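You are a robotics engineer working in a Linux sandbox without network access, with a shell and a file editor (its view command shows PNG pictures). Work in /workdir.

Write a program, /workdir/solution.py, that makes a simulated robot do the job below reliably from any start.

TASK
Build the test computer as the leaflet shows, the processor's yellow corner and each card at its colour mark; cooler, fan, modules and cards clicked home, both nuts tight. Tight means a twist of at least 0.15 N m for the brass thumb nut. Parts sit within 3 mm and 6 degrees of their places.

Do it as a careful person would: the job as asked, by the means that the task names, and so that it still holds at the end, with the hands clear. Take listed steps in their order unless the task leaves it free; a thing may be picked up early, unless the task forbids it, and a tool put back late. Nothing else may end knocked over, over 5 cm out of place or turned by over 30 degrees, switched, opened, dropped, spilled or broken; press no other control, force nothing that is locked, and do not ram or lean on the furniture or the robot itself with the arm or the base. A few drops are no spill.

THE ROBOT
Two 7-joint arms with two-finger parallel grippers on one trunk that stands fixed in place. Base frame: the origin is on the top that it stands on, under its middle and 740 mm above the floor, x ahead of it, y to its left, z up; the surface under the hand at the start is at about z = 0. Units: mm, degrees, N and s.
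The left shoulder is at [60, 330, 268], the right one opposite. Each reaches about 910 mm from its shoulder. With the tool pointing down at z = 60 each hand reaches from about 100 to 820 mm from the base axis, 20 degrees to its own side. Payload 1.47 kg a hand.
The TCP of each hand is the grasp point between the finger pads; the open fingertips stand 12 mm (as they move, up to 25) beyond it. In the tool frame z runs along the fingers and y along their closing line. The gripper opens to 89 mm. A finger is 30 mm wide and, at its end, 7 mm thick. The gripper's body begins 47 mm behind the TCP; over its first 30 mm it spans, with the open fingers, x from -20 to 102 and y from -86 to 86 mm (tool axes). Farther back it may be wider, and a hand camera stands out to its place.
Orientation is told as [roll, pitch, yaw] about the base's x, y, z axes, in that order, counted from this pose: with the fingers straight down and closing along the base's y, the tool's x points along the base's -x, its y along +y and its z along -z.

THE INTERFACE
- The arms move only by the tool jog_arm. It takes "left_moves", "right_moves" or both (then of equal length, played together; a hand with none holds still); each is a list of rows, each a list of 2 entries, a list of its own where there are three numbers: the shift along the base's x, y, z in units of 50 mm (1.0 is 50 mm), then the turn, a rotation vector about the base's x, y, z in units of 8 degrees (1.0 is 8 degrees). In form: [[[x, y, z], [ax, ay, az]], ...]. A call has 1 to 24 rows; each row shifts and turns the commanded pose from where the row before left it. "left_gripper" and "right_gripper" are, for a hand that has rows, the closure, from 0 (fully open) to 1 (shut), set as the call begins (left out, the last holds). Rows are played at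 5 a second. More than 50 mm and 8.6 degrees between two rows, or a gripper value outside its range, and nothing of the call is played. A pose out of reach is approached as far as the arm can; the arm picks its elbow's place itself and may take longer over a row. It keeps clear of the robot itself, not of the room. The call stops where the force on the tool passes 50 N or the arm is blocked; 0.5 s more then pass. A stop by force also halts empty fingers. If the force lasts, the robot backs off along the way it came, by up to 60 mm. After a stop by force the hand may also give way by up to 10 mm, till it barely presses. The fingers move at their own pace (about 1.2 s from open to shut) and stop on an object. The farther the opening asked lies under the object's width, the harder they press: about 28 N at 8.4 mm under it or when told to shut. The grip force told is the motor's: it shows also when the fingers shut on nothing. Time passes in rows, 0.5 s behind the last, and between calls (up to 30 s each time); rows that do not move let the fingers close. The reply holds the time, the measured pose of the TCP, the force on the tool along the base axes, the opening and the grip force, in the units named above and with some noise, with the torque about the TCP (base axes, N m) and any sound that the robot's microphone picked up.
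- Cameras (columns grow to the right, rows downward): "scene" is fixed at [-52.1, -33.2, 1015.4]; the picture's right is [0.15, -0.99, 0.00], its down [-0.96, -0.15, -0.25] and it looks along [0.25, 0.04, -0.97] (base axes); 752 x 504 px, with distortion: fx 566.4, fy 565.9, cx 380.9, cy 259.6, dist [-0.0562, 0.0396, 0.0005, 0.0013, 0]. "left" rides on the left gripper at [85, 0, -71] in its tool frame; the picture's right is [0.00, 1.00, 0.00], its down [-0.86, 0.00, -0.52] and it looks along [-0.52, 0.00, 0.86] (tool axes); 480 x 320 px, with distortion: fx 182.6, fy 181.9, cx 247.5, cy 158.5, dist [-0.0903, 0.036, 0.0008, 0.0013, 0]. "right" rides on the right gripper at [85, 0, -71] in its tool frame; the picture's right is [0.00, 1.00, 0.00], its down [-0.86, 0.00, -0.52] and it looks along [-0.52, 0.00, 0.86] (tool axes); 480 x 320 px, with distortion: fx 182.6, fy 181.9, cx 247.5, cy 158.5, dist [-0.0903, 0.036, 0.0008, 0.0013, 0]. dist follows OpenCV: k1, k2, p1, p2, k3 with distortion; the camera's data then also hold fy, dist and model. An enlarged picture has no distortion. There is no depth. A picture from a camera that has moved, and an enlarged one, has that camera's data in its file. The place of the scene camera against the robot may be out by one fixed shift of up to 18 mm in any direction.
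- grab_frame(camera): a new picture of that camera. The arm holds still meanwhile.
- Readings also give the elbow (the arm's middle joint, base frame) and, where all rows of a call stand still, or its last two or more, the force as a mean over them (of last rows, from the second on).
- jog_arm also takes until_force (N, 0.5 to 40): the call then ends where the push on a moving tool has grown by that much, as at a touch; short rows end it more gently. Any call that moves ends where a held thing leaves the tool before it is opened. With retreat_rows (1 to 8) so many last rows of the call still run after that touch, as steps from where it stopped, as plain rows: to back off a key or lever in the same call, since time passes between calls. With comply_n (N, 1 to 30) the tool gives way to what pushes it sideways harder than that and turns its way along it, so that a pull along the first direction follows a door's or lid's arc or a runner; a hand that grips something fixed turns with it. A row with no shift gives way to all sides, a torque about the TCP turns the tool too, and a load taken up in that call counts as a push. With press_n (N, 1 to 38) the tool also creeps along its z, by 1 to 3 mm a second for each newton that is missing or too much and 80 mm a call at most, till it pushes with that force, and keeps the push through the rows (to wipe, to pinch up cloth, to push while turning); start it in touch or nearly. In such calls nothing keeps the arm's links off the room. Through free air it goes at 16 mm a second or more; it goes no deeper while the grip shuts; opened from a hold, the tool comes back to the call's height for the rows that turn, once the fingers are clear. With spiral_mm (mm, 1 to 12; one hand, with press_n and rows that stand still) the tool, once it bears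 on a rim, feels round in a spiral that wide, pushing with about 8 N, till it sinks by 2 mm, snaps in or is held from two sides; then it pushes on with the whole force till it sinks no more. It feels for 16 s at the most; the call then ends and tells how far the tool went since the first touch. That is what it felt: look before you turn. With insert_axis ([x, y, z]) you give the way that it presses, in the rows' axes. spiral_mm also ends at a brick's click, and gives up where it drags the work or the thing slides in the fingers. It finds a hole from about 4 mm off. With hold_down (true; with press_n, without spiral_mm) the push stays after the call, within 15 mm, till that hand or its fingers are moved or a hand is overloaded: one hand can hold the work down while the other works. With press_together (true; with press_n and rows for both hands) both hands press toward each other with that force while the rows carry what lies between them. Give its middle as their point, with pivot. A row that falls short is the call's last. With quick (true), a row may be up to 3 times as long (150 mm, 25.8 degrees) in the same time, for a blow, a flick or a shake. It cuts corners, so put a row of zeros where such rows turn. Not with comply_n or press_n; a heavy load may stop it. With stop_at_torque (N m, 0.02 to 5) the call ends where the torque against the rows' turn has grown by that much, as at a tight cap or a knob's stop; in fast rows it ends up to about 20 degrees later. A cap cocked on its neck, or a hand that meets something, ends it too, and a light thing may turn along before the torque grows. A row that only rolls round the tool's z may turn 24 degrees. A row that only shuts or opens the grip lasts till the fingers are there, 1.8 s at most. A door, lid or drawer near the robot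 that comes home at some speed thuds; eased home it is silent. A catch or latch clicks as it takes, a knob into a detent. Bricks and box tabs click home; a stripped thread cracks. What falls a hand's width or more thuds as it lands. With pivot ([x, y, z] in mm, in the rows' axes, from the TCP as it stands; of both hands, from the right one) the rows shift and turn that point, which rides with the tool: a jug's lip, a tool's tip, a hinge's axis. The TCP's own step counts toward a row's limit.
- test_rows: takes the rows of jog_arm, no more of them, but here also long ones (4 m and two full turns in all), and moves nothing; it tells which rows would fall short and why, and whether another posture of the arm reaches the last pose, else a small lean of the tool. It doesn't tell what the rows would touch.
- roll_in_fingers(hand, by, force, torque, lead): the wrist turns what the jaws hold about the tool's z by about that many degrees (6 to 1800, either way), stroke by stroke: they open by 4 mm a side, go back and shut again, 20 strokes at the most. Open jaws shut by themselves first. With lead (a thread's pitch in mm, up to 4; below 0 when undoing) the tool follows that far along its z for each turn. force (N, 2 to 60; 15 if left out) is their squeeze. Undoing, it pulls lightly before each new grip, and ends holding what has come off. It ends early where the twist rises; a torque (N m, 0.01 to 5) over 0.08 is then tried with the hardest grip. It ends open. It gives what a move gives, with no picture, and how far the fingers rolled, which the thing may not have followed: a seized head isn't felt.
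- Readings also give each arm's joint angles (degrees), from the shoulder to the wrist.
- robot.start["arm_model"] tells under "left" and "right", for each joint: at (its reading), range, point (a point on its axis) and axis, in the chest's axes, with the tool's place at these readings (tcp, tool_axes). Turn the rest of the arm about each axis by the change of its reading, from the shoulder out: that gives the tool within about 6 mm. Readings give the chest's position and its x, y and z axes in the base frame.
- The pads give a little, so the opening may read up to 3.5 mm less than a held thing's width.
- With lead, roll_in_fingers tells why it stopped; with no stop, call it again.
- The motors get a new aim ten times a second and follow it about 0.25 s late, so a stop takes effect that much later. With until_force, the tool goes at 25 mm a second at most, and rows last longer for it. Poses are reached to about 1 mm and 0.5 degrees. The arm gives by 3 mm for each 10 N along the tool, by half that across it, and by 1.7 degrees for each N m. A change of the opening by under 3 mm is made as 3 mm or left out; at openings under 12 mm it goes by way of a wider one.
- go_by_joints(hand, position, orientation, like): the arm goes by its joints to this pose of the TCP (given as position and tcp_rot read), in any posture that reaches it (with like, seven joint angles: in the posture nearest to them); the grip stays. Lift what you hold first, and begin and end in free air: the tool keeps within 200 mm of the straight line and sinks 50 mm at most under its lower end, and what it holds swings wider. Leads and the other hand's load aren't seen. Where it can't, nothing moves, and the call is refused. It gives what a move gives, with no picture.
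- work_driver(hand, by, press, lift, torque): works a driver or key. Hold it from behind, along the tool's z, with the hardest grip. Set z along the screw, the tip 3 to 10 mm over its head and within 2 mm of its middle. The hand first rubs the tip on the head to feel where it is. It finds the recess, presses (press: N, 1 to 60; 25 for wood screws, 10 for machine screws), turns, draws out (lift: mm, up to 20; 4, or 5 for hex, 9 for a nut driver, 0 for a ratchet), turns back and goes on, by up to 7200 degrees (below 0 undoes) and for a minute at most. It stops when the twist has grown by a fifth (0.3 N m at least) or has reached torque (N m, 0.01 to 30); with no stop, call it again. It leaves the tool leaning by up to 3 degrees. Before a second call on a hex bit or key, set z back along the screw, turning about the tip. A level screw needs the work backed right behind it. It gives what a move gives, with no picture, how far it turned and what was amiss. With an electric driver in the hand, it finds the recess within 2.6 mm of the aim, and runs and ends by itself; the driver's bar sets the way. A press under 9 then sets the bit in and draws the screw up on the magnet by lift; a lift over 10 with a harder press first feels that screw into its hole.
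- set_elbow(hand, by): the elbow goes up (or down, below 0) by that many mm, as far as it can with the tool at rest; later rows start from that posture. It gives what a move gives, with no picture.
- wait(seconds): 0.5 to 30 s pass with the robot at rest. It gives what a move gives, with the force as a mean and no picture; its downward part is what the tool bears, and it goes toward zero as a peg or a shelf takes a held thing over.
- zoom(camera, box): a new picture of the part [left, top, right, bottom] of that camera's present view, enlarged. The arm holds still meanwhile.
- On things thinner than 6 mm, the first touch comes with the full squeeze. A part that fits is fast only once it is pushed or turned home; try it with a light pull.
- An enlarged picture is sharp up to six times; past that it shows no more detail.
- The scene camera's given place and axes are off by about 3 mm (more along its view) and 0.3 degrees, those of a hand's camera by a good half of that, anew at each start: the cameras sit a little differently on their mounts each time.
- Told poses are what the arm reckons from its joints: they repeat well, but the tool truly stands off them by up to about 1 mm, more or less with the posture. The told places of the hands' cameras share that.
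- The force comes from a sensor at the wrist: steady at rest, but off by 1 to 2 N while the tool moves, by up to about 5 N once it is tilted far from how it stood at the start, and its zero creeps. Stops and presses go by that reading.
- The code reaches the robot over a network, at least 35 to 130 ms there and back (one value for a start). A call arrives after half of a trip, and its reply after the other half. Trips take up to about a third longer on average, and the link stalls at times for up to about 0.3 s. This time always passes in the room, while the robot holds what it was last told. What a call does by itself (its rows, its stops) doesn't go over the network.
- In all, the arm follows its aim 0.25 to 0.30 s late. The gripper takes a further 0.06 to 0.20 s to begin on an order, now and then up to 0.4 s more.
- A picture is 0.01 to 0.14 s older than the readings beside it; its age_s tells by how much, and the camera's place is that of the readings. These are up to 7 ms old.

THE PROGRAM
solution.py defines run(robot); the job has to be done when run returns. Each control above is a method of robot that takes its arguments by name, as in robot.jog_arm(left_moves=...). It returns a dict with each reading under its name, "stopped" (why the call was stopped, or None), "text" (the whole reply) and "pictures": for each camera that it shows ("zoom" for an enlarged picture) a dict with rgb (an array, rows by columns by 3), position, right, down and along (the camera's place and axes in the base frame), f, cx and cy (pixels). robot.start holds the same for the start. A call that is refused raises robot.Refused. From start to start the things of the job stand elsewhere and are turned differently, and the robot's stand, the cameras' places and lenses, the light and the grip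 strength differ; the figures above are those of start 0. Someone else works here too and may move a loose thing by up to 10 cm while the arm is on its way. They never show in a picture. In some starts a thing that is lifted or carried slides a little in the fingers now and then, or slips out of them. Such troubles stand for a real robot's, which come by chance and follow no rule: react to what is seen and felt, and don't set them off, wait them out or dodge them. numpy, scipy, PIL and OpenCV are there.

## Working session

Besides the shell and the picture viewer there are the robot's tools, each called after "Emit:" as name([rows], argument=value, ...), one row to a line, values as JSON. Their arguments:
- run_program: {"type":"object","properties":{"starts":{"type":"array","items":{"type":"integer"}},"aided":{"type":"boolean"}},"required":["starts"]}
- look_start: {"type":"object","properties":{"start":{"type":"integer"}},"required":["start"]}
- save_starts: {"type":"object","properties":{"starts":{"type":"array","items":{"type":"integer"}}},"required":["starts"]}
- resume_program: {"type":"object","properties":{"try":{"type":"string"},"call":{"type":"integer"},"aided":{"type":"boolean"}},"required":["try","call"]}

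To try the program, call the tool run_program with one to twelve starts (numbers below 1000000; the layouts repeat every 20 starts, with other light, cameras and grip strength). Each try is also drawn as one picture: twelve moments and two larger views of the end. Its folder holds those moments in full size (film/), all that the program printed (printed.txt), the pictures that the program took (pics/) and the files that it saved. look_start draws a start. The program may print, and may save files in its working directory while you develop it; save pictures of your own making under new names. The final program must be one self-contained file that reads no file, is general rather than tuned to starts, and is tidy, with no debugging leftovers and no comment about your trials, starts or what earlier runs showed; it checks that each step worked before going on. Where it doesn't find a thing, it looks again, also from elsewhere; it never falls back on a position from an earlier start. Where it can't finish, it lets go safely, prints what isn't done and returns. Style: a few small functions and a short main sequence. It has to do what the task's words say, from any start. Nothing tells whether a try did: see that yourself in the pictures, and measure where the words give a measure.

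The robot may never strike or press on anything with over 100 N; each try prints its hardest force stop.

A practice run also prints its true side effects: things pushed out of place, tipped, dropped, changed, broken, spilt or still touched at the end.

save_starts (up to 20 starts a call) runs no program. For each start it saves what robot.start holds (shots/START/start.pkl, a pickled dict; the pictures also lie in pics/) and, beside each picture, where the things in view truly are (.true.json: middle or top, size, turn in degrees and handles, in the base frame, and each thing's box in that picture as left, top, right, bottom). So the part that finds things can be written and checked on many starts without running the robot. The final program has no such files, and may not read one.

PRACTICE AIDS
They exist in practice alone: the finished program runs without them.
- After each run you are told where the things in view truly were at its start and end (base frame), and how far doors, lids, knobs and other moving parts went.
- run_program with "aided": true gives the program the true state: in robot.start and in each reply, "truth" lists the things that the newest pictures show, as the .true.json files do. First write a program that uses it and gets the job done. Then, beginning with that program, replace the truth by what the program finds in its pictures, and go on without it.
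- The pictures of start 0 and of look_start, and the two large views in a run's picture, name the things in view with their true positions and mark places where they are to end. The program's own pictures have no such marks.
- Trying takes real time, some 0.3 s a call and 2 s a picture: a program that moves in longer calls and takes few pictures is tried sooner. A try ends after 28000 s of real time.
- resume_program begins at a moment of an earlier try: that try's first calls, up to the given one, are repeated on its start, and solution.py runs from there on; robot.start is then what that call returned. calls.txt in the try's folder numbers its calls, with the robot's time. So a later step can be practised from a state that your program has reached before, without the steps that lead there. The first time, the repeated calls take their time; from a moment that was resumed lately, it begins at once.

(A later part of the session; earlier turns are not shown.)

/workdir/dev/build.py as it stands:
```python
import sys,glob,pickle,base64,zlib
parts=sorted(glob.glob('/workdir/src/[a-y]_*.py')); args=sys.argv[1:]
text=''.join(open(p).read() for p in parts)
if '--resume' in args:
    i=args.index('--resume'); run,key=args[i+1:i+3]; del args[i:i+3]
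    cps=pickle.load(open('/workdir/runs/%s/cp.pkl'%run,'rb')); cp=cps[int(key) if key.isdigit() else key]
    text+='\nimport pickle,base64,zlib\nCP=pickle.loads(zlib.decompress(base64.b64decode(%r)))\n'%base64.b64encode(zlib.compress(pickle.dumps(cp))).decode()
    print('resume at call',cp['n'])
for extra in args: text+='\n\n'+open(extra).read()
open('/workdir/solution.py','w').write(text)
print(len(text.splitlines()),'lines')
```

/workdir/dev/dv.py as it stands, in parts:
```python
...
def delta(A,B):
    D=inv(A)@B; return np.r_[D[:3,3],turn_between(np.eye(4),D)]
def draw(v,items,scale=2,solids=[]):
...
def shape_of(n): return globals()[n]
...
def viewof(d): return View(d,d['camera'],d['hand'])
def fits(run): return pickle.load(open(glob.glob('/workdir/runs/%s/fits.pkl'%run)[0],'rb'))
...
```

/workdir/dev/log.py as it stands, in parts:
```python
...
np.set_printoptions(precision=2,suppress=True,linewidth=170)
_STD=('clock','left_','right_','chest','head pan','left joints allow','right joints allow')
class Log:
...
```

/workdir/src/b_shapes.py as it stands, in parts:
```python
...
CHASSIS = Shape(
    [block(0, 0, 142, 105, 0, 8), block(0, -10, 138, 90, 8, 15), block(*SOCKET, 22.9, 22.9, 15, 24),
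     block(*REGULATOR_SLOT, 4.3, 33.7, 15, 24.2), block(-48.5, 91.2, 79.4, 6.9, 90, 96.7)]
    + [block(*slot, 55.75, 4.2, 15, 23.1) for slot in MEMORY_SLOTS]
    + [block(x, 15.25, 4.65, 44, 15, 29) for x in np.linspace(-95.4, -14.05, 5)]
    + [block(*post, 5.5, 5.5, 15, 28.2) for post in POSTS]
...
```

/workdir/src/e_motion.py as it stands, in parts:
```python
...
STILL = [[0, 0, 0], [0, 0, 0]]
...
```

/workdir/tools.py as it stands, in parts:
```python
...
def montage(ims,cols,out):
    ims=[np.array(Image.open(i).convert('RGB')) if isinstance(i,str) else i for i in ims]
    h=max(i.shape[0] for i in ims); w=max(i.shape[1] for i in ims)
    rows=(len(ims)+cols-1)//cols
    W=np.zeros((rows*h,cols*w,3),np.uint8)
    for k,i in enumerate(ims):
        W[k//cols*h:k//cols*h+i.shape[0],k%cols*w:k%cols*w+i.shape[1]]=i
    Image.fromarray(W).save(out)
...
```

Emit:
run_program(starts=[40,41,42,43,44,45], aided=true)

```text
start 40: the program ran to its end; ended at 529 s after 352 calls; force stops 0; side effects: none; picture: runs/030_start40/film.png
truly, at the start (base frame, mm): test computer chassis middle [233.0, 53.0, 59.0], turned 180.0 degrees; processor middle [225.0, -195.0, 22.0], turned -90.0 degrees; clamp bar middle [264.0, 233.0, 23.0], turned -8.0 degrees; processor cooler middle [152.0, -102.0, 23.0], turned 177.0 degrees; cooler fan middle [266.0, -109.0, 6.0], turned 81.0 degrees; regulator module middle [293.0, -320.0, 33.0], turned -90.0 degrees; memory module middle [170.0, -220.0, 28.0], turned -90.0 degrees; memory module middle [138.0, -220.0, 28.0], turned -90.0 degrees; video card middle [283.0, 368.0, 52.0], turned -98.0 degrees; sound card middle [277.0, 324.0, 52.0], turned -98.0 degrees; modem card middle [271.0, 279.0, 52.0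], turned -98.0 degrees; brass thumb nut middle [262.0, -365.0, 10.0], turned 131.0 degrees; brass thumb nut middle [203.0, -327.0, 18.0], turned 90.0 degrees; computer leaflet middle [520.0, 29.0, 133.0], turned -90.0 degrees; chip holder middle [235.0, -255.0, 14.0], turned -90.0 degrees; card holder middle [276.0, 302.0, 14.0], turned -98.0 degrees
truly, at the end (base frame, mm): test computer chassis middle [233.0, 53.0, 59.0], turned 180.0 degrees; processor middle [248.0, -201.0, 20.0], turned -90.0 degrees; clamp bar middle [280.0, -37.0, 102.0], turned 180.0 degrees; processor cooler middle [152.0, -102.0, 23.0], turned 177.0 degrees; cooler fan middle [266.0, -109.0, 6.0], turned 81.0 degrees; regulator module middle [115.0, 28.0, 39.0], turned 180.0 degrees; memory module middle [163.0, 115.0, 33.0], turned 180.0 degrees; memory module middle [164.0, 139.0, 32.0], turned 180.0 degrees; video card middle [322.0, 26.0, 59.0], turned 180.0 degrees; sound card middle [281.0, 26.0, 59.0], turned 180.0 degrees; modem card middle [240.0, 26.0, 59.0], turned 180.0 degrees; brass thumb nut middle [262.0, -365.0, 10.0], turned 131.0 degrees; brass thumb nut middle [203.0, -327.0, 18.0], turned 90.0 degrees
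                                                                                                                                                                                                                                                                                                                                                                                                                                                                                                                                                                                                                                                                                                                                                                                                                                                                                                                                                                                                                                                                                                                                                                                                                                                                                                                                                                                                                                                                                                                                                                                                                                                                                                                                                                                                                                                                                                                                                                                                                                                                                                                                                                                                                                                                                                                                                                                                                                                                                                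                                                                                                  .

start 41: the program ran to its end; ended at 613 s after 420 calls; force stops 0; side effects: none; picture: runs/030_start41/film.png
truly, at the start (base frame, mm): test computer chassis middle [226.0, 115.0, 59.0], turned 2.0 degrees; processor middle [275.0, -145.0, 22.0], turned -90.0 degrees; clamp bar middle [241.0, 287.0, 23.0], turned -11.0 degrees; processor cooler middle [347.0, -160.0, 35.0], turned -90.0 degrees; cooler fan middle [266.0, -64.0, 6.0], turned -158.0 degrees; regulator module middle [343.0, -270.0, 33.0], turned -90.0 degrees; memory module middle [220.0, -170.0, 28.0], turned -90.0 degrees; memory module middle [188.0, -170.0, 28.0], turned -90.0 degrees; video card middle [267.0, 422.0, 52.0], turned -101.0 degrees; sound card middle [259.0, 377.0, 52.0], turned -101.0 degrees; modem card middle [250.0, 333.0, 52.0], turned -101.0 degrees; brass thumb nut middle [302.0, -312.0, 10.0], turned 16.0 degrees; brass thumb nut middle [253.0, -277.0, 18.0], turned 90.0 degrees; chip holder middle [285.0, -205.0, 14.0], turned -90.0 degrees; computer leaflet middle [566.0, 62.0, 133.0], turned -87.0 degrees; card holder middle [257.0, 355.0, 14.0], turned -101.0 degrees
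truly, at the end (base frame, mm): test computer chassis middle [225.0, 117.0, 59.0], turned 2.0 degrees; processor middle [281.0, 144.0, 26.0], turned 2.0 degrees; clamp bar middle [173.0, 206.0, 102.0], turned 2.0 degrees; processor cooler middle [280.0, 144.0, 42.0], turned 2.0 degrees; cooler fan middle [284.0, -16.0, 6.0], turned 173.0 degrees; regulator module middle [342.0, 146.0, 39.0], turned 2.0 degrees; memory module middle [298.0, 57.0, 33.0], turned -178.0 degrees; memory module middle [188.0, -169.0, 27.0], turned -90.0 degrees; video card middle [135.0, 141.0, 59.0], turned 2.0 degrees; sound card middle [176.0, 141.0, 59.0], turned 2.0 degrees; modem card middle [217.0, 143.0, 59.0], turned 2.0 degrees; brass thumb nut middle [302.0, -312.0, 10.0], turned 16.0 degrees; brass thumb nut middle [258.0, -276.0, 18.0], turned 109.0 degrees
                                                                                                                                                                                                                                                                                                                                                                                                                                                                                                                                                                                                                                                                                                                                                                                                                                                                                                                                                                                                                                                                                                                                                                                                                                                                                                                                                                                                                                                                                                                                                                                                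                                                                                                                                                                                                                                                                                                                                                                                                                                                                                                                                                                                                                                                                                                                                                                                                                                                                                                                                                                                                  .

start 42: the program ran to its end; ended at 700 s after 454 calls; force stops 1, the hardest at 50 N; side effects: pc bar is still touched; picture: runs/030_start42/film.png
truly, at the start (base frame, mm): test computer chassis middle [333.0, 66.0, 59.0], turned -179.0 degrees; processor middle [324.0, -219.0, 22.0], turned -91.0 degrees; clamp bar middle [347.0, 232.0, 23.0], turned -10.0 degrees; processor cooler middle [312.0, -102.0, 23.0], turned -22.0 degrees; cooler fan middle [323.0, -291.0, 20.0], turned -91.0 degrees; regulator module middle [390.0, -345.0, 33.0], turned -91.0 degrees; memory module middle [268.0, -243.0, 28.0], turned -91.0 degrees; memory module middle [236.0, -243.0, 28.0], turned -91.0 degrees; video card middle [371.0, 366.0, 52.0], turned -100.0 degrees; sound card middle [363.0,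 322.0, 52.0], turned -100.0 degrees; modem card middle [355.0, 278.0, 52.0], turned -100.0 degrees; brass thumb nut middle [244.0, -350.0, 18.0], turned 89.0 degrees; brass thumb nut middle [300.0, -351.0, 18.0], turned 89.0 degrees; computer leaflet middle [629.0, -109.0, 133.0], turned -88.0 degrees; chip holder middle [333.0, -279.0, 14.0], turned -91.0 degrees; card holder middle [362.0, 300.0, 14.0], turned -100.0 degrees
truly, at the end (base frame, mm): test computer chassis middle [333.0, 65.0, 59.0], turned -179.0 degrees; clamp bar middle [343.0, 351.0, 478.0], turned -180.0 degrees; processor cooler middle [278.0, 39.0, 42.0], turned -179.0 degrees; cooler fan middle [278.0, 39.0, 65.0], turned -179.0 degrees; regulator module middle [216.0, 38.0, 39.0], turned -179.0 degrees; memory module middle [262.0, 126.0, 32.0], turned 1.0 degrees; memory module middle [262.0, 150.0, 32.0], turned -179.0 degrees; video card middle [422.0, 40.0, 59.0], turned -179.0 degrees; sound card middle [382.0, 40.0, 59.0], turned -179.0 degrees; modem card middle [341.0, 39.0, 59.0], turned -179.0 degrees; brass thumb nut middle [244.0, -349.0, 18.0], turned 89.0 degrees; brass thumb nut middle [300.0, -351.0, 18.0], turned 89.0 degrees
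                                                                                                                                                                                                                                                                                                                                                                                                                                                                                                                                                                                                                                                                                                                                                                                                                                                                                                                                                                                                                                                                                                                                                                                                                                                                                                                                                                                                                                                                                                                                                                                                                                                                                                                                                                                                                                                                                                                                                                                                                                                                                                                                                                                                                                                                                                                                                                                                                                                                                                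                                                                                                  .

start 43: the program ran to its end; ended at 706 s after 484 calls; force stops 0; side effects: pc nut is still touched; picture: runs/030_start43/film.png
truly, at the start (base frame, mm): test computer chassis middle [267.0, 17.0, 59.0], turned 156.0 degrees; processor middle [333.0, -198.0, 22.0], turned -87.0 degrees; clamp bar middle [325.0, 250.0, 23.0], turned -22.0 degrees; processor cooler middle [406.0, -210.0, 35.0], turned -87.0 degrees; cooler fan middle [336.0, -270.0, 20.0], turned -87.0 degrees; regulator module middle [407.0, -320.0, 33.0], turned -87.0 degrees; memory module middle [279.0, -226.0, 28.0], turned -87.0 degrees; memory module middle [247.0, -227.0, 28.0], turned -87.0 degrees; video card middle [375.0, 377.0, 52.0], turned -112.0 degrees; sound card middle [359.0, 335.0, 52.0], turned -112.0 degrees; modem card middle [342.0, 293.0, 52.0], turned -112.0 degrees; brass thumb nut middle [363.0, -362.0, 10.0], turned -175.0 degrees; brass thumb nut middle [296.0, -333.0, 18.0], turned -97.0 degrees; computer leaflet middle [610.0, 14.0, 133.0], turned -88.0 degrees; chip holder middle [346.0, -258.0, 14.0], turned -87.0 degrees; card holder middle [353.0, 314.0, 14.0], turned -112.0 degrees
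truly, at the end (base frame, mm): test computer chassis middle [267.0, 17.0, 59.0], turned 156.0 degrees; processor middle [205.0, 17.0, 26.0], turned 156.0 degrees; clamp bar middle [275.0, -85.0, 102.0], turned 156.0 degrees; processor cooler middle [205.0, 17.0, 42.0], turned 156.0 degrees; cooler fan middle [205.0, 17.0, 65.0], turned 156.0 degrees; regulator module middle [148.0, 41.0, 39.0], turned 156.0 degrees; memory module middle [228.0, 102.0, 33.0], turned 156.0 degrees; memory module middle [237.0, 124.0, 32.0], turned 156.0 degrees; video card middle [337.0, -42.0, 59.0], turned 156.0 degrees; sound card middle [300.0, -26.0, 60.0], turned 156.0 degrees; modem card middle [262.0, -10.0, 59.0], turned 156.0 degrees; brass thumb nut middle [362.0, -361.0, 10.0], turned -174.0 degrees; brass thumb nut middle [344.0, -349.0, 477.0], turned 90.0 degrees
                                                                                                                                                                                                                                                                                                                                                                                                                                                                                                                                                                                                                                                                                                                                                                                                                                                                                                                                                                                                                                                                                                                                                                                                                                                                                                                                                                                                                                                                                                                                                                                   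                                                                                                                                                                                                                                                                                                                                                                                                                                                                                                                                                                                                                                                                                                                                                                                                                                                                                                                                                                                                               .

start 44: the program ran to its end; ended at 590 s after 406 calls; force stops 0; side effects: pc nut is still touched; picture: runs/030_start44/film.png
truly, at the start (base frame, mm): test computer chassis middle [232.0, 54.0, 59.0], turned -171.0 degrees; processor middle [319.0, -198.0, 22.0], turned -90.0 degrees; clamp bar middle [367.0, 224.0, 23.0], turned 2.0 degrees; processor cooler middle [400.0, -144.0, 28.0], turned -78.0 degrees; cooler fan middle [320.0, -270.0, 20.0], turned -90.0 degrees; regulator module middle [388.0, -323.0, 33.0], turned -90.0 degrees; memory module middle [264.0, -223.0, 28.0], turned -90.0 degrees; memory module middle [232.0, -223.0, 28.0], turned -90.0 degrees; video card middle [363.0, 361.0, 52.0], turned -88.0 degrees; sound card middle [365.0, 316.0, 52.0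], turned -88.0 degrees; modem card middle [366.0, 271.0, 52.0], turned -88.0 degrees; brass thumb nut middle [298.0, -330.0, 18.0], turned 90.0 degrees; computer leaflet middle [627.0, 48.0, 133.0], turned -88.0 degrees; chip holder middle [330.0, -258.0, 14.0], turned -90.0 degrees; card holder middle [368.0, 294.0, 14.0], turned -88.0 degrees
truly, at the end (base frame, mm): test computer chassis middle [232.0, 54.0, 59.0], turned -171.0 degrees; processor middle [180.0, 20.0, 26.0], turned -171.0 degrees; clamp bar middle [294.0, -27.0, 102.0], turned -171.0 degrees; processor cooler middle [400.0, -144.0, 28.0], turned -78.0 degrees; cooler fan middle [320.0, -270.0, 20.0], turned -90.0 degrees; regulator module middle [388.0, -322.0, 33.0], turned -90.0 degrees; memory module middle [153.0, 104.0, 32.0], turned -171.0 degrees; memory module middle [149.0, 128.0, 32.0], turned -171.0 degrees; video card middle [324.0, 42.0, 59.0], turned -171.0 degrees; sound card middle [283.0, 36.0, 59.0], turned -171.0 degrees; modem card middle [243.0, 29.0, 59.0], turned -171.0 degrees; brass thumb nut middle [206.0, -325.0, 11.0], turned -93.0 degrees; brass thumb nut middle [345.0, -350.0, 476.0], turned -109.0 degrees
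                                                                                                                                                                                                                                                                                                                                                                                                                                                                                                                                                                                                                                                                                                                                                                                                                                                                                                                                                                                                                                                                                                                                                                                                                                                                                                                                                                                                                                                                                                                                                                                                                                                                                                                                                                                                                                                                                                                                                                                                                                                                                                                                                                                                                                                                                                                                                                                                                                                                                                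                                                                                                  .

start 45: the program ran to its end; ended at 839 s after 450 calls; force stops 0; side effects: none; picture: runs/030_start45/film.png
truly, at the start (base frame, mm): test computer chassis middle [292.0, 73.0, 59.0], turned -88.0 degrees; processor middle [275.0, -145.0, 22.0], turned -90.0 degrees; clamp bar middle [313.0, 280.0, 23.0], turned -1.0 degrees; processor cooler middle [347.0, -160.0, 35.0], turned -90.0 degrees; cooler fan middle [275.0, -217.0, 20.0], turned -90.0 degrees; regulator module middle [343.0, -270.0, 33.0], turned -90.0 degrees; memory module middle [220.0, -170.0, 28.0], turned -90.0 degrees; memory module middle [188.0, -170.0, 28.0], turned -90.0 degrees; video card middle [315.0, 416.0, 52.0], turned -91.0 degrees; sound card middle [314.0, 371.0, 52.0], turned -91.0 degrees; modem card middle [314.0, 326.0, 52.0], turned -91.0 degrees; brass thumb nut middle [253.0, -277.0, 18.0], turned 90.0 degrees; chip holder middle [285.0, -205.0, 14.0], turned -90.0 degrees; computer leaflet middle [572.0, 146.0, 133.0], turned -90.0 degrees; card holder middle [317.0, 350.0, 14.0], turned -91.0 degrees
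truly, at the end (base frame, mm): test computer chassis middle [291.0, 73.0, 59.0], turned -88.0 degrees; processor middle [318.0, 18.0, 26.0], turned -88.0 degrees; clamp bar middle [380.0, 124.0, 102.0], turned -88.0 degrees; processor cooler middle [318.0, 18.0, 42.0], turned -88.0 degrees; cooler fan middle [318.0, 18.0, 65.0], turned -88.0 degrees; regulator module middle [320.0, -44.0, 39.0], turned -88.0 degrees; memory module middle [232.0, 1.0, 33.0], turned -88.0 degrees; memory module middle [208.0, 0.0, 32.0], turned -88.0 degrees; video card middle [316.0, 162.0, 59.0], turned -88.0 degrees; sound card middle [317.0, 122.0, 59.0], turned -88.0 degrees; modem card middle [318.0, 81.0, 59.0], turned -88.0 degrees; brass thumb nut middle [166.0, -312.0, 11.0], turned 140.0 degrees; brass thumb nut middle [378.0, 196.0, 113.0], turned 127.0 degrees
                                                                                                                                                                                                                                                                                                                                                                                                                                                                                                                                                                                                                                                                                                                                                                                                                                                                                                                                                                                                                                                                                                                                                                                                                                                                                                                                                                                                                                                                                                                                                                                        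                                                                                                                                                                                                                                                                                                                                                                                                                                                                                                                                                                                                                                                                                                                                                                                                                                                                                                                                                                                                          .
```

```bash
cd /workdir && python3 dev/sum.py
```

```text
##### runs/030_start40
 Fs90 Fs75 hover nut 1 right 180 22.1
process: Pr98 Pr73 [l p-0 g15.2] 
   !! processor: the fingers missed it now ([238.0,-199.0,22.0],-90.0,0,[20.0,25.0]) was [ 224.2 -194.2 22.2] MOVED Pr97 Pr74 [l p-0 g17.0] 
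   !! processor: the fingers missed it now ([248.0,-201.0,20.0],-91.0,21,[10.0,30.0]) was [ 236.7 -198.9 21.9] MOVED 
   !! RuntimeError('tilted')
regulat: Rr77(#6 -0,1,0,0,-6,0) Rr82(#7 0,-0,-0,0,-6,-0) [l p-10 g1.5] Fs97 Rr69 Cs89 Cs84 touch 6.3 press True [ 0.1 1.2 -0.3]
mem 1: My93 My91 [r p30 g1.5] Fs96 My78 Cs79 Cs87 touch 4.2 press True [ 0.0 -0.6 0.5]
mem 2: My86 My81 [r p30 g1.1] Fs93 My65 Cs86 Cs81 touch 5.0 press True [-0.9 -0.5 0.4]
red car: Cd67 Cd63 [l p10 g1.5] Fs92 Cd70 Cs86 Cs92 touch 5.2 press True [-0.6 -0.5 1.0]
blue ca: Cd54 Cd73 [l p10 g1.5] Fs92 Cd62 Cs83 Cs88 touch 5.1 press True [-0.4 -0.5 1.3]
green c: Cd63 Cd57 [l p10 g1.5] Fs90 Cd56 Cs84 Cs87 touch 7.5 press True [ 0.1 -0.1 -0.5]
clamp b: Br94 Br88 [l p10 g14.1] Cs74 Br87 Br85 Cs81 touch -1.6 Br83 check [ 0.9 -0.9 -0.0] [-0.0 -0.1 -0.0]
nut 2: 
   !! nut 2: no hand can take it to its place now ([262.0,-365.0,10.0],131.0,44,[-6.0,26.0]) was [ 203. -327. 18.] MOVED 
   !! RuntimeError('tilted')
##### runs/030_start41
 Fs100 Fs97 hover nut 1 right 45 35.0
process: Pr97 Pr78 [r p-0 g44.8] Cs78 Pr63 Pr77 Cs66 touch 3.4 Pr90 check [-0.1 -0.0 0. ] [-0.0 -0.1 -0.1 ]
cooler: Cr72 Cr85 [r p-0 g52.2] Cs75 Cr69 Cr68 Cs87 touch 5.7 press True [ 0.2 -0. 0.1]
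fan: Fn84 Fn79 [l p-0 g50.0] <#127 heard: thud | stopped (left hand): the held thing left the tool; the commanded pose is now the measured one> 
   !! fan: the left arm was stopped on its way LOST at [286.8 -12.1 165. ] now ([284.0,-16.0,6.0],173.0,0,[0.0,12.0]) was [286.4 -11.1 145.8] hover fan right 0 35.0 
   !! RuntimeError('lost')
regulat: Rr91 Rr75 [r p0 g1.5] Fs94 Rr67 Cs85 Cs80 touch 6.4 press True [-1.2 0.9 -0.5]
mem 1: My93 My92 [r p30 g1.5] Fs88 My47(#26 -0,0,1,-0,0,0) Cs79 Cs88 touch 4.6 press True [ 0.1 0.1 -0.4]
mem 2: 
   !! memory module 2: no hand can take it to its place now ([188.0,-169.0,27.0],-90.0,6,[12.0,43.0]) was [ 187. -170. 27.8] 
   !! memory module 2: no hand can take it to its place now ([188.0,-169.0,27.0],-90.0,6,[12.0,43.0]) was [ 187. -170. 27.8] 
   !! memory module 2: no hand can take it to its place 
   !! Trouble('gave up on the memory module 2')
red car: Cd79 Cd76 [l p0 g1.5] Fs89 Cd56 Cs87 Cs81 touch 7.8 press True [-4.0 0.5 0.2 ]
blue ca: Cd82 Cd77 [l p-0 g1.5] Fs89 Cd55 Cs56(#39 1,5,-0,0,0,-0) Cs75 touch 5.8 press True [-1.3 -1.1 0.6]
green c: Cd79 Cd80 [l p-10 g1.9] Fs71 Cd58 Cs56 Cs72 touch 7.7 press True [-0.5 -0.9 -1.1]
clamp b: Br100 Br91 [l p20 g14.1] Cs75 Br89 Br80 Cs82 touch -2.1 Br81 check [-0.3 -0.1 -0.0] [-0. 0.0 0.0]
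nut 2: Nt59 Nt51 [l p0 g23.7] <#397 stopped in row 4 (left hand): the held thing left the tool; the commanded pose is now the measured one> 
   !! nut 2: the left hand met something LOST at [ 251.4 -276.5 158.9] now ([258.0,-276.0,18.0],109.0,0,[10.0,25.0]) was [ 251.3 -277.2 135.8] hover nut 2 left 180 35.0 
   !! RuntimeError('lost')
##### runs/030_start42
 Fs86 Fs79
process: Pr95 Pr87 [r p0 g44.8] Cs72 Pr67 Pr84 Cs61 touch 3.0 Pr84 check [-0.1 0.0 -0.0] [ 0.1 -0.1 0.0]
cooler: Cr57 Cr80 [r p20 g52.0] Cs69 Cr74 Cr71 Cs85 touch 5.6 press True [-1.1 0.3 -0.1]
fan: Fn98 Fn75 [r p0 g50.0] Cs68 Fn71 Fn88 Cs89 touch 6.5 press True [-1.2 0.5 0.8]
regulat: Rr84 Rr67 [r p0 g1.6] Fs97 Rr84 Cs87 Cs86 touch 8.6 press True [-2.6 -0.6 -4.6]
mem 1: My86 My77 [l p0 g1.2] Fs91 My51 Cs88 Cs82 touch 5.6 <#205 stops so far: 1, the hardest at 50 N | stopped in row 2 (left hand): the force on the tool passed its limit at 50 N (the readings are from after the stop); the commanded > press False [-6.4 -0.4 -4.4] 
   !! memory module 1: it did not go in <#206 stops so far: 1, the hardest at 50 N> <#207 stops so far: 1, the hardest at 50 N> <#208 stops so far: 1, the hardest at 50 N> <#209 stops so far: 1, the hardest at 50 N> Fs90 My52 <#211 stops so far: 1, the hardest at 50 N> <#212 stops so far: 1, the hardest at 50 N> <#213 stops so far: 1, the hardest at 50 N> <#215 stops so far: 1, the hardest at 50 N> Cs90 <#218 stops so far: 1, the hardest at 50 N> <#219 stops so far: 1, the hardest at 50 N> Cs87 <#221 stops so far: 1, the hardest at 50 N> <#222 stops so far: 1, the hardest at 50 N> <#223 stops so far: 1, the hardest at 50 N> <#224 stops so far: 1, the hardest at 50 N> <#225 stops so far: 1, the hardest at 50 N> <#226 stops so far: 1, the hardest at 50 N> touch 5.2 <#227 stops so far: 1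, the hardest at 50 N> <#228 stops so far: 1, the hardest at 50 N> <#229 stops so far: 1, the hardest at 50 N> <#230 stops so far: 1, the hardest at 50 N> <#231 stops so far: 1, the hardest at 50 N> press True [-0.3 1.0 1.2] <#232 stops so far: 1, the hardest at 50 N> <#233 stops so far: 1, the hardest at 50 N> <#234 stops so far: 1, the hardest at 50 N>
mem 2: <#235 stops so far: 1, the hardest at 50 N> <#236 stops so far: 1, the hardest at 50 N> <#240 stops so far: 1, the hardest at 50 N> <#241 stops so far: 1, the hardest at 50 N> <#242 stops so far: 1, the hardest at 50 N> My79 <#244 stops so far: 1, the hardest at 50 N> My74 <#246 stops so far: 1, the hardest at 50 N> <#247 stops so far: 1, the hardest at 50 N> [l p-0 g1.6] <#248 stops so far: 1, the hardest at 50 N> <#249 stops so far: 1, the hardest at 50 N> <#250 stops so far: 1, the hardest at 50 N> <#251 stops so far: 1, the hardest at 50 N> Fs96 My59 <#253 stops so far: 1, the hardest at 50 N> <#254 stops so far: 1, the hardest at 50 N> <#255 stops so far: 1, the hardest at 50 N> <#257 stops so far: 1, the hardest at 50 N> Cs92 <#260 stops so far: 1, the hardest at 50 N> <#261 stops so far: 1, the hardest at 50 N> Cs83 <#263 stops so far: 1, the hardest at 50 N> <#264 stops so far: 1, the hardest at 50 N> <#265 stops so far: 1, the hardest at 50 N> touch 4.1 <#266 stops so far: 1, the hardest at 50 N> <#267 stops so far: 1, the hardest at 50 N> <#268 stops so far: 1, the hardest at 50 N> <#269 stops so far: 1, the hardest at 50 N> press True [-0.4 0.3 0.9] <#270 stops so far: 1, the hardest at 50 N> <#271 stops so far: 1, the hardest at 50 N> <#272 stops so far: 1, the hardest at 50 N>
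red car: <#273 stops so far: 1, the hardest at 50 N> <#274 stops so far: 1, the hardest at 50 N> <#278 stops so far: 1, the hardest at 50 N> <#279 stops so far: 1, the hardest at 50 N> <#280 stops so far: 1, the hardest at 50 N> Cd76 <#282 stops so far: 1, the hardest at 50 N> Cd77 <#284 stops so far: 1, the hardest at 50 N> <#285 stops so far: 1, the hardest at 50 N> [l p0 g1.6] <#286 stops so far: 1, the hardest at 50 N> <#287 stops so far: 1, the hardest at 50 N> <#288 stops so far: 1, the hardest at 50 N> <#289 stops so far: 1, the hardest at 50 N> <#290 stops so far: 1, the hardest at 50 N> Fs93 Cd57 <#292 stops so far: 1, the hardest at 50 N> <#293 stops so far: 1, the h
##### runs/030_start43
 Fs100 Fs100 hover nut 1 right 225 35.0
process: Pr95 Pr85 [r p0 g44.8] Cs74 Pr62 Pr80 Cs91 touch 3.3 Pr88 check [ 0.2 -0.0 0.1] [-0.1 -0.2 0.0]
cooler: Cr66 Cr86 [r p-0 g52.1] Cs60 Cr66 Cr62 Cs91 touch 6.2 press True [ 0.1 0.4 -0.3]
fan: Fn97 Fn76 [r p-0 g50.0] Cs62 Fn82 Fn88 Cs86 touch 4.9 press True [-0.5 0.5 0.5]
regulat: Rr84 Rr77 [r p0 g1.8] Fs96 Rr87 Cs86 Cs85 touch 5.5 press True [-1.4 0.3 -0.0]
mem 1: My90 My88 [r p10 g1.0] Fs88 My84 Cs79 Cs87 touch 4.2 press True [-0.3 -0.3 0.1]
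mem 2: My86 My88 [l p0 g1.0] Fs91 My55 Cs88 Cs85 touch 5.8 press True [-0.8 0.6 0.1]
red car: Cd67 Cd76 [l p0 g1.8] Fs93 Cd66 Cs85 Cs88 touch 6.2 press True [ 0.2 -0.9 -0.4 ]
blue ca: Cd78 Cd78 [l p-0 g1.8] Fs92 Cd67 Cs84 Cs88 touch 6.3 press True [-0.0 -1.5 -0.7 ]
green c: Cd63 Cd57 [l p0 g1.8] Fs93 Cd68 Cs78 Cs78 touch 6.2 press True [ 0.1 -1.0 -0.2]
clamp b: Br97 Br95 [l p0 g14.0] Cs74 Br81 Br80 Cs76 touch 0.2 Br87 check [-0.0 -0.6 -0.0] [-0.0 -0.0 -0.3]
nut 2: Nt59 Nt58 [r p0 g23.4] Cs65 Nt74 Nt89 Cs63 touch 9.2 
   !! nut 2: it did not go in Cs66 Nt72 Nt90 Cs64 touch 9.5 
   !! nut 2: it did not go in Cs66 Nt72 Nt86 Cs67 touch 9.6 
   !! nut 2: it did not go in 
   !! Trouble('gave up on the nut 2')
##### runs/030_start44
 Fs98 Fs88 hover cooler right 0 35.0
process: Pr95 Pr86 [r p-0 g45.0] Cs83 Pr75 Pr78 Cs76 touch 3.3 Pr91 check [-0.1 0.0 -0.1 ] [-0. -0.2 -0.1]
cooler: Cr49(#9 -3,1,-0,0,-0,-4) Cr27(#10 -0,0,-0,-0,-0,-0) 
   !! cooler: it is not where it was now ([400.0,-144.0,28.0],-78.0,15,[-6.0,61.0]) was [ 400.1 -140.8 27.9] Cr51 Cr30(#12 -1,-1,-0,0,-0,-0) 
   !! cooler: it is not where it was now ([400.0,-144.0,28.0],-78.0,15,[-6.0,61.0]) was [ 400.0 -140.9 27.9] Cr48(#13 -0,-0,0,0,-0,1) Cr28(#14 -1,-1,-0,0,-0,-1) 
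   !! cooler: it is not where it was 
   !! Trouble('gave up on the cooler')
regulat: 
   !! regulator: no hand can take it to its place now ([388.0,-322.0,33.0],-90.0,4,[11.0,54.0]) was [ 388. -324.1 33. ] 
   !! regulator: no hand can take it to its place now ([388.0,-322.0,33.0],-90.0,4,[11.0,54.0]) was [ 388. -324.1 33. ] 
   !! regulator: no hand can take it to its place 
   !! Trouble('gave up on the regulator')
mem 1: My87 My84 [r p10 g1.2] Fs94 My81(#18 0,-0,5,-0,0,-0) Cs95 Cs88 touch 4.3 press True [-0.1 -0.2 0.9]
mem 2: My92 My86 [r p20 g1.6] Fs96 My82 Cs94 Cs90 touch 3.9 press True [-0.1 -0.6 0.5]
red car: Cd77 Cd78 [l p0 g1.6] Fs94 Cd71 Cs88 Cs85 touch 5.7 press True [-1.0 -1.0 0.6]
blue ca: Cd72 Cd71 [l p0 g1.6] Fs94 Cd71 Cs88 Cs86 touch 5.3 press True [-0.8 -0.9 0.7]
green c: Cd68 Cd67 [l p0 g1.6] Fs96 Cd67 Cs89 Cs77 touch 6.2 press True [-0.9 0.1 1.1]
clamp b: Br99 Br100 [l p0 g13.9] Cs72 Br89 Br73 Cs79 touch -0.8 Br78 check [ 0.0 -0.3 -0.0] [ 0.0 -0.2 -0.2]
nut 1: Nt69 Nt43(#53 0,0,-0,0,0,0) [r p0 g23.6] Cs72 Nt64 Nt80 Cs58 touch 10.9 
   !! nut 1: it did not go in Cs68 Nt72 Nt77 Cs61 touch 10.3 
   !! nut 1: it did not go in Cs73 Nt75 Nt79 Cs61 touch 10.0 
   !! nut 1: it did not go in 
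   !! Trouble('gave up on the nut 1')
##### runs/030_start45
 Fs92 Fs95
process: Pr98 Pr92 [r p-0 g44.8] Cs81 Pr67 Pr86 Cs70 touch 3.9 Pr95 check [-0.3 0.0 0.1] [-0.2 0.0 -0.0]
cooler: Cr62 Cr84 [r p0 g52.1] Cs80 Cr68 Cr67 Cs92 touch 2.0 press True [-0.5 0.4 -0.6]
fan: Fn87 Fn71 [r p-10 g50.0] Cs79 Fn87 Fn88 Cs86 touch 6.2 press True [-0.6 0.3 0.5]
regulat: Rr78 Rr86(#22 0,-0,-0,0,-5,-0) [r p-0 g1.8] Fs94 Rr69 Cs91 Cs84 touch 5.6 press True [-1.1 -0.6 -1.0]
mem 1: My91 My82 [r p-10 g1.8] Fs88 My77 Cs90 Cs88 touch 4.4 press True [-1.5 -0.6 0.7]
mem 2: My86 My74 [r p-20 g1.0] Fs88 My78 Cs89 Cs78 touch 4.0 press True [-1.3 -0.0 0.8]
red car: Cd66 Cd59 [l p0 g1.8] Fs86 Cd67 Cs86 Cs85 touch 5.0 press True [-1.1 -0.4 1.5]
blue ca: Cd65 Cd73 [l p0 g1.8] Fs88 Cd83 Cs83 Cs81 touch 5.3 press True [-1.4 0.1 1.1]
green c: Cd58 Cd61 [l p0 g1.8] Fs87 Cd64 Cs82 Cs78 touch 4.7 press True [-0.9 1.7 0.7]
clamp b: Br95 Br98 [l p0 g14.0] Cs75 Br88 Br80 Cs80 touch -0.9 Br66 check [ 0.3 -0.9 0.0] [-0.0 -0.0 0.0]
nut 1: Nt71 Nt44(#65 0,0,0,-0,0,0) [l p0 g23.4] Cs77 Nt71 Nt85 Cs77 touch 8.9 
   !! nut 1: it did not go in Cs76 Nt79 Nt84 Cs77 touch 8.6 
   !! nut 1: it did not go in Cs76 Nt68 Nt85 Cs78 touch 7.3 <#439 fingers rolled: 1210.0 | strokes: 7> <#440 fingers rolled: 910.0 | strokes: 6> <#441 fingers rolled: 558.0 | strokes: 6 | stopped: the twist at the wrist rose to the torque asked for> Nt62 check [-0.2 1.1 -0.2] [-0.0 -0.1 -0.0]
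```

```bash
cd /workdir && sed -i "s/_STD=('clock',/_STD=('stops so far','clock',/" dev/log.py && sed -i 's/        l=l.rstrip(.\\n.); t=l.strip()/        l=re.sub(r"stops so far: \\d+, the hardest at \\d+ N( \\| )?","",l.rstrip("\\n")); t=l.strip()/' dev/sum.py && python3 dev/sum.py 030_start42 | tail -8 | cut -c1-600; grep -n -A22 "== processor" runs/030_start40/printed.txt | cut -c1-170 | tail -14; grep -B8 -A1 "passed its limit" runs/030_start42/printed.txt | cut -c1-150;  grep -B7 "press True \[-2.6" runs/030_start42/printed.txt | cut -c1-150
```

```text
red car: Cd76 Cd77 [l p0 g1.6] Fs93 Cd57 Cs91 Cs86 touch 5.4 press True [-1.2 -0.9 0.0]
blue ca: Cd66 Cd53 [l p0 g1.6] Fs93 Cd62 Cs87 Cs83 touch 6.2 press True [-1.2 -0.2 0.1]
green c: Cd65 Cd52 [l p-0 g1.6] Fs92 Cd59 Cs84 Cs80 touch 5.7 press True [-1.7 -0.4 0.4]
clamp b: Br100 Br98 [l p-0 g14.0] Cs74 Br89 Br85 Cs80 touch 19.7 
   !! clamp bar: it did not go in Cs76 Br94 Br89 Cs77 touch 18.5 
   !! clamp bar: it did not go in Cs77 Br92 Br85 Cs72 touch 19.8 
   !! clamp bar: it did not go in 
   !! Trouble('gave up on the clamp bar')
23-  #42 37s jog l {'force': 6} p[223.9, -194.0, 43.2] r[-0.1, -0.1, -90.0] F[-0.1, -0.2, 0.2] g54.8/0  
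24-  #43 40s jog l {'gripper': 1.0} p[225.3, -197.6, 52.7] r[0.6, -0.4, -90.0] F[-1.0, 1.9, 14.1] g15.2/27  
25-  #44 44s jog l {'gripper': 0.38} p[226.8, -199.3, 58.8] r[1.2, -0.7, -89.5] F[-0.2, -0.2, 0.0] g55.1/0  
26-processor: the fingers missed it
27-  #45 46s jog l  p[224.3, -194.4, 63.0] r[0.1, 0.2, -90.0] F[-0.4, -0.1, 0.0] g55.1/0  
28-  #46 48s jog l  p[223.6, -194.2, 164.5] r[0.1, 0.2, -90.0] F[-0.1, -0.2, 0.1] g55.1/0  
29-  #47 50s go_ l  p[437.3, 73.4, 359.3] r[0.0, 0.2, -134.7] F[-0.1, -0.3, -0.1] g55.1/0 [33, -4, 2, 100, 0, 84, 80] 
30-  #48 52s go_ l  p[344.8, 350.0, 499.7] r[0.0, 0.3, 180.0] F[-0.3, -0.2, 0.0] g55.1/0 [-4, -27, 0, 96, 0, 110, -4] 
31-  * now ([238.0, -199.0, 22.0], -90.0, 0, [20.0, 25.0]) was [ 224.2  -194.21   22.24]
32-  * MOVED
33-  #54 56s go_ l  p[442.4, 74.0, 362.0] r[0.1, 0.1, -135.0] F[-0.2, -0.2, 0.2] g55.1/0 [30, -3, 4, 99, 0, 84, 79] 
34-  #55 58s go_ l  p[237.7, -199.4, 166.2] r[-0.2, 0.1, -90.0] F[0.0, -0.2, 0.2] g55.1/0 [70, 20, 1, 101, 0, 59, 162] 
35-  #56 60s jog l {'gripper': 0.38} p[238.1, -199.1, 166.5] r[-0.2, 0.0, -90.0] F[0.0, -0.1, 0.1] g55.1/0  
36-  fit#4 PROCESSOR 0.97 [-0.16 -1.19  0.01 -0.   -0.01  0.25]
  #198 305s jog l {'force': 6} p[264.6, 128.5, 71.3] r[0.1, 0.4, -179.0] F[-0.3, -0.2, -0.3] g1.2/24  
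  #199 306s jog l {'force': 6} p[264.3, 127.8, 70.3] r[0.1, 0.4, -179.0] F[-0.4, -0.1, -0.1] g1.2/23  
  #200 307s jog l {'force': 6} p[264.8, 128.4, 70.9] r[0.1, 0.4, -179.0] F[-0.3, 0.0, -0.2] g1.2/23  
  #201 309s jog l {'force': 4} p[265.2, 127.9, 68.5] r[0.1, 0.4, -179.0] F[-0.3, 0.0, -0.1] g1.2/24  stopped in row 4 (left hand): the force on the to
  * touch 5.61
  #202 311s jog l  p[263.0, 128.9, 68.3] r[0.1, 0.6, -179.0] F[-6.3, 1.5, 15.1] g1.2/24  
  #203 314s jog l  p[260.3, 128.2, 67.8] r[0.3, 0.5, -179.0] F[-7.6, 0.0, 18.2] g1.2/24  
  #204 317s jog l  p[257.8, 128.4, 67.3] r[0.5, 0.6, -179.0] F[-6.7, -0.2, 22.2] g1.2/24  
  #205 318s jog l  p[258.1, 128.5, 67.3] r[0.2, 0.4, -179.1] F[-0.5, -0.2, 0.9] g1.2/24  stops so far: 1, the hardest at 50 N | stopped in row 2 (left
  * press False [-6.42 -0.43 -4.45] [-0.08 -0.06 -0.15]
  #161 242s jog r {'force': 6} p[211.6, 41.6, 79.1] r[-0.1, 0.3, -89.3] F[0.4, 0.3, 5.7] g1.6/24  
  #162 244s jog r {'force': 4} p[211.5, 41.2, 78.5] r[0.1, 0.5, -89.3] F[1.0, 2.4, 0.2] g1.6/23  stopped in row 4 (right hand): the force on the tool 
  * touch 8.64
  #163 246s jog r  p[211.6, 39.3, 78.5] r[0.0, -0.1, -89.3] F[1.1, -2.1, 7.6] g1.6/24  
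  #164 249s jog r  p[211.2, 39.4, 77.3] r[0.2, 0.7, -89.2] F[1.2, 2.4, 9.1] g1.6/24  
  #165 252s jog r  p[211.1, 38.5, 74.5] r[0.2, 0.6, -89.2] F[0.9, 2.1, 9.2] g1.6/24  heard: snap
  #166 253s jog r  p[211.0, 38.5, 74.5] r[0.1, 0.6, -89.2] F[1.7, 2.9, 0.6] g1.6/24  
  * press True [-2.66 -0.6  -4.65] [ 0.4  -0.1  -0.07]
```

```bash
cd /workdir && python3 - <<'E'
import sys; sys.path.insert(0,'dev')
from dv import *
ims=[]
for run,name in (('030_start44','NUT'),('030_start43','NUT'),('030_start42','BAR')):
    F=fits(run); k=[i for i,f in enumerate(F) if f['name']==name][-1]; c=F[k+1]; f=F[k]
    v=viewof(f['views'][0]); print(run,k,c['name'],delta(c['pose'],f['pose']))
    ims.append(draw(v,[(CHASSIS,c['pose']),(shape_of(name),f['pose'])],2,[(f['pose'],shape_of(name).boxes)]*0))
montage(ims,2,'v/a.png')
E
```

```text
030_start44 64 CHASSIS [-121.08   90.34  127.95   -0.15    0.17    0.2 ]
030_start43 76 CHASSIS [ 23.98  90.94 127.93   0.34   0.2   -0.11]
030_start42 73 CHASSIS [-49.53  89.33 128.18  -0.1    0.24   0.04]
```

View /workdir/v/a.png

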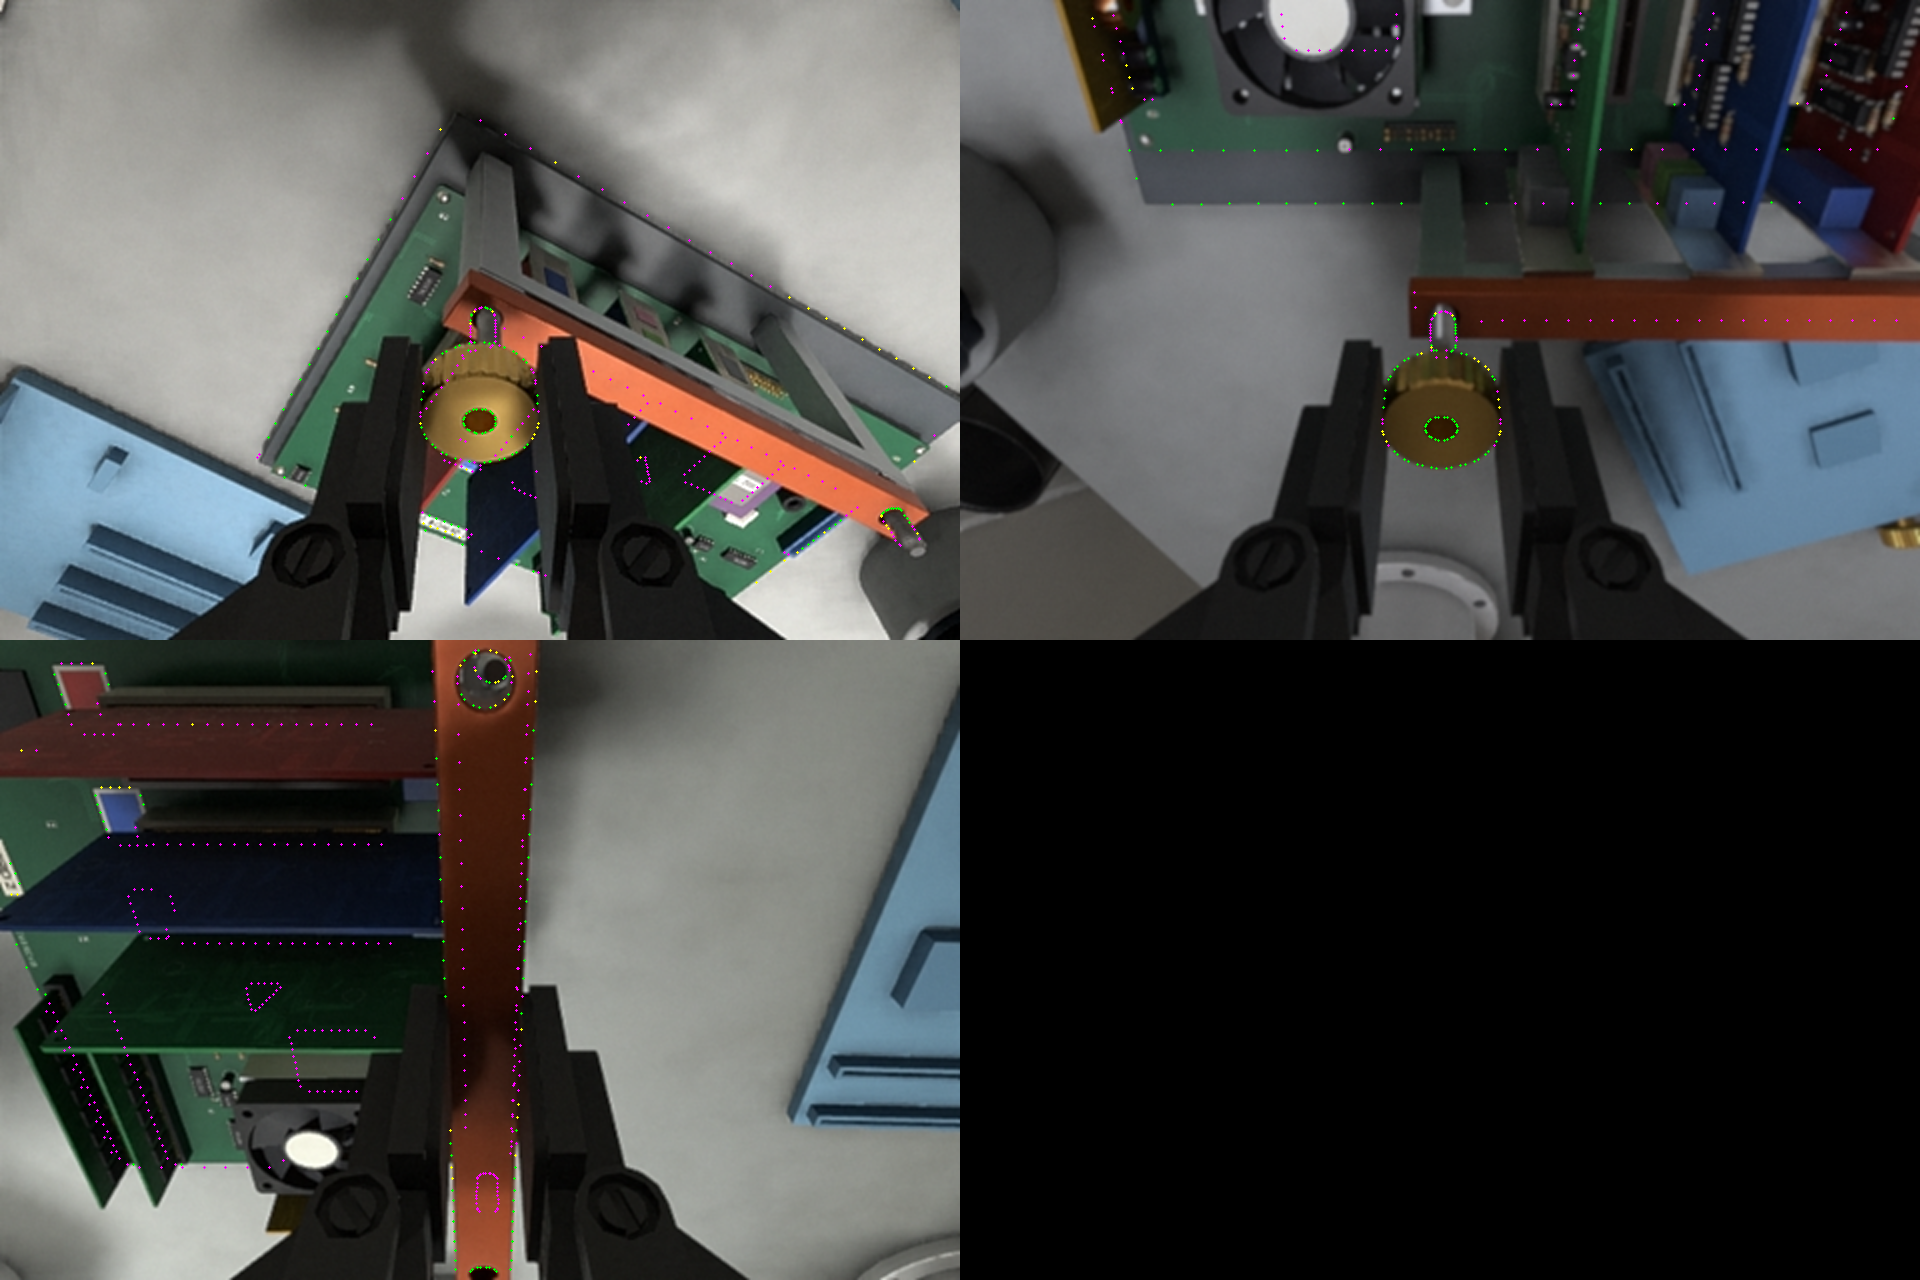

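```bash
cd /workdir && grep -B3 "touch 10.9" runs/030_start44/printed.txt | cut -c1-140; grep -B3 "touch 19.7" runs/030_start42/printed.txt | cut -c1-140;  grep -A8 "touch 7.3" runs/030_start45/printed.txt | cut -c1-200
cat > dev/y1.py <<'E'
def run(robot):
    robot=Log(robot); s='right'
    def J(rows,**k): return robot.jog_arm(**{s+'_moves':[[list(np.array(r[:3])/50),[0,0,(r[3] if len(r)>3 else 0)/8]] for r in rows]+[STILL]*2},**k)
    J([(0,0,-1)]*3)
    for R in (1,2):
        a=np.linspace(0,2*np.pi,9); P=np.r_[[[0,0]],np.c_[np.cos(a),np.sin(a)]*R,[[0,0]]]
        J([(*d,0) for d in np.diff(P,axis=0)])
        J([(0,0,-1)]*3)
    J([(0,0,-1)]*3)
    J([(0,0,1)]*4)
    J([(0,0,0,-20)]*6)
    J([(0,0,1)]*5)
    J([(0,0,1)]*5)
    J([(0,0,1)]*5)
    print(' '*3000+'.')
E
python3 dev/build.py dev/log.py dev/y1.py
```

```text
  #370 553s jog r {'force': 6} p[367.6, -15.5, 152.6] r[0.2, 0.1, 129.5] F[-0.5, -0.5, -0.6] g23.2/28  
  #371 554s jog r {'force': 6} p[367.5, -15.7, 152.6] r[-0.3, 0.0, 129.0] F[-0.2, -0.6, -0.7] g23.2/28  
  #372 555s jog r {'force': 4} p[367.3, -15.8, 149.4] r[-0.3, 0.0, 129.0] F[-0.3, -0.2, 0.0] g23.2/28  stopped in row 4 (right hand): the fo
  * touch 10.93
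  fit#66 CHASSIS 0.80 [ 0.13 -0.03  0.02 -0.    0.    0.02]
  #421 667s jog l {'force': 6} p[385.5, -22.5, 146.3] r[0.2, 0.6, -178.8] F[0.4, -0.2, -0.3] g14.0/28  stops so far: 1, the hardest at 50 N
  #422 668s jog l {'force': 4} p[385.5, -22.3, 144.3] r[0.2, 0.5, -178.8] F[0.4, -0.6, 0.4] g14.0/28  stops so far: 1, the hardest at 50 N |
  * touch 19.77
  * touch 7.31
  #439 717s rol l {'by': 1300, 'force': 15, 'torque': 0.25, 'lead': 1} p[378.1, 195.8, 145.9] r[0.2, 0.1, -39.4] F[0.4, 0.4, -0.2] g36.0/0 [75, -27, -51, 148, -27, 53, -175] fingers rolled: 1210.0 | s
  #440 778s rol l {'by': 1300, 'force': 15, 'torque': 0.25, 'lead': 1} p[377.9, 196.0, 142.2] r[1.0, 0.3, -49.9] F[0.4, 0.4, -0.1] g35.3/0 [89, -37, -63, 147, -40, 59, -175] fingers rolled: 910.0 | st
  #441 832s rol l {'by': 1300, 'force': 15, 'torque': 0.25, 'lead': 1} p[378.5, 195.7, 140.0] r[-0.3, -0.1, 168.8] F[0.3, 0.4, 0.1] g35.3/0 [34, -17, -11, 149, -4, 47, 15] fingers rolled: 558.0 | stro
  #442 833s jog l {'gripper': 0.64} p[378.5, 195.7, 140.0] r[-0.3, -0.1, 168.8] F[0.2, 0.3, 0.1] g31.8/0  
  #443 835s jog l  p[379.1, 195.5, 160.1] r[-0.3, -0.1, 168.8] F[0.2, 0.2, -0.2] g31.8/0  
  #444 836s jog l  p[378.8, 195.4, 168.1] r[-0.3, -0.1, 168.8] F[0.5, 0.4, -0.1] g31.8/0  
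  fit#78 NUT 0.62 [-0.23  1.15 -0.25  0.12 -0.05 -0.01]
  * check [-0.22  1.16 -0.25] [-0.05 -0.12 -0.01]
1060 lines
```

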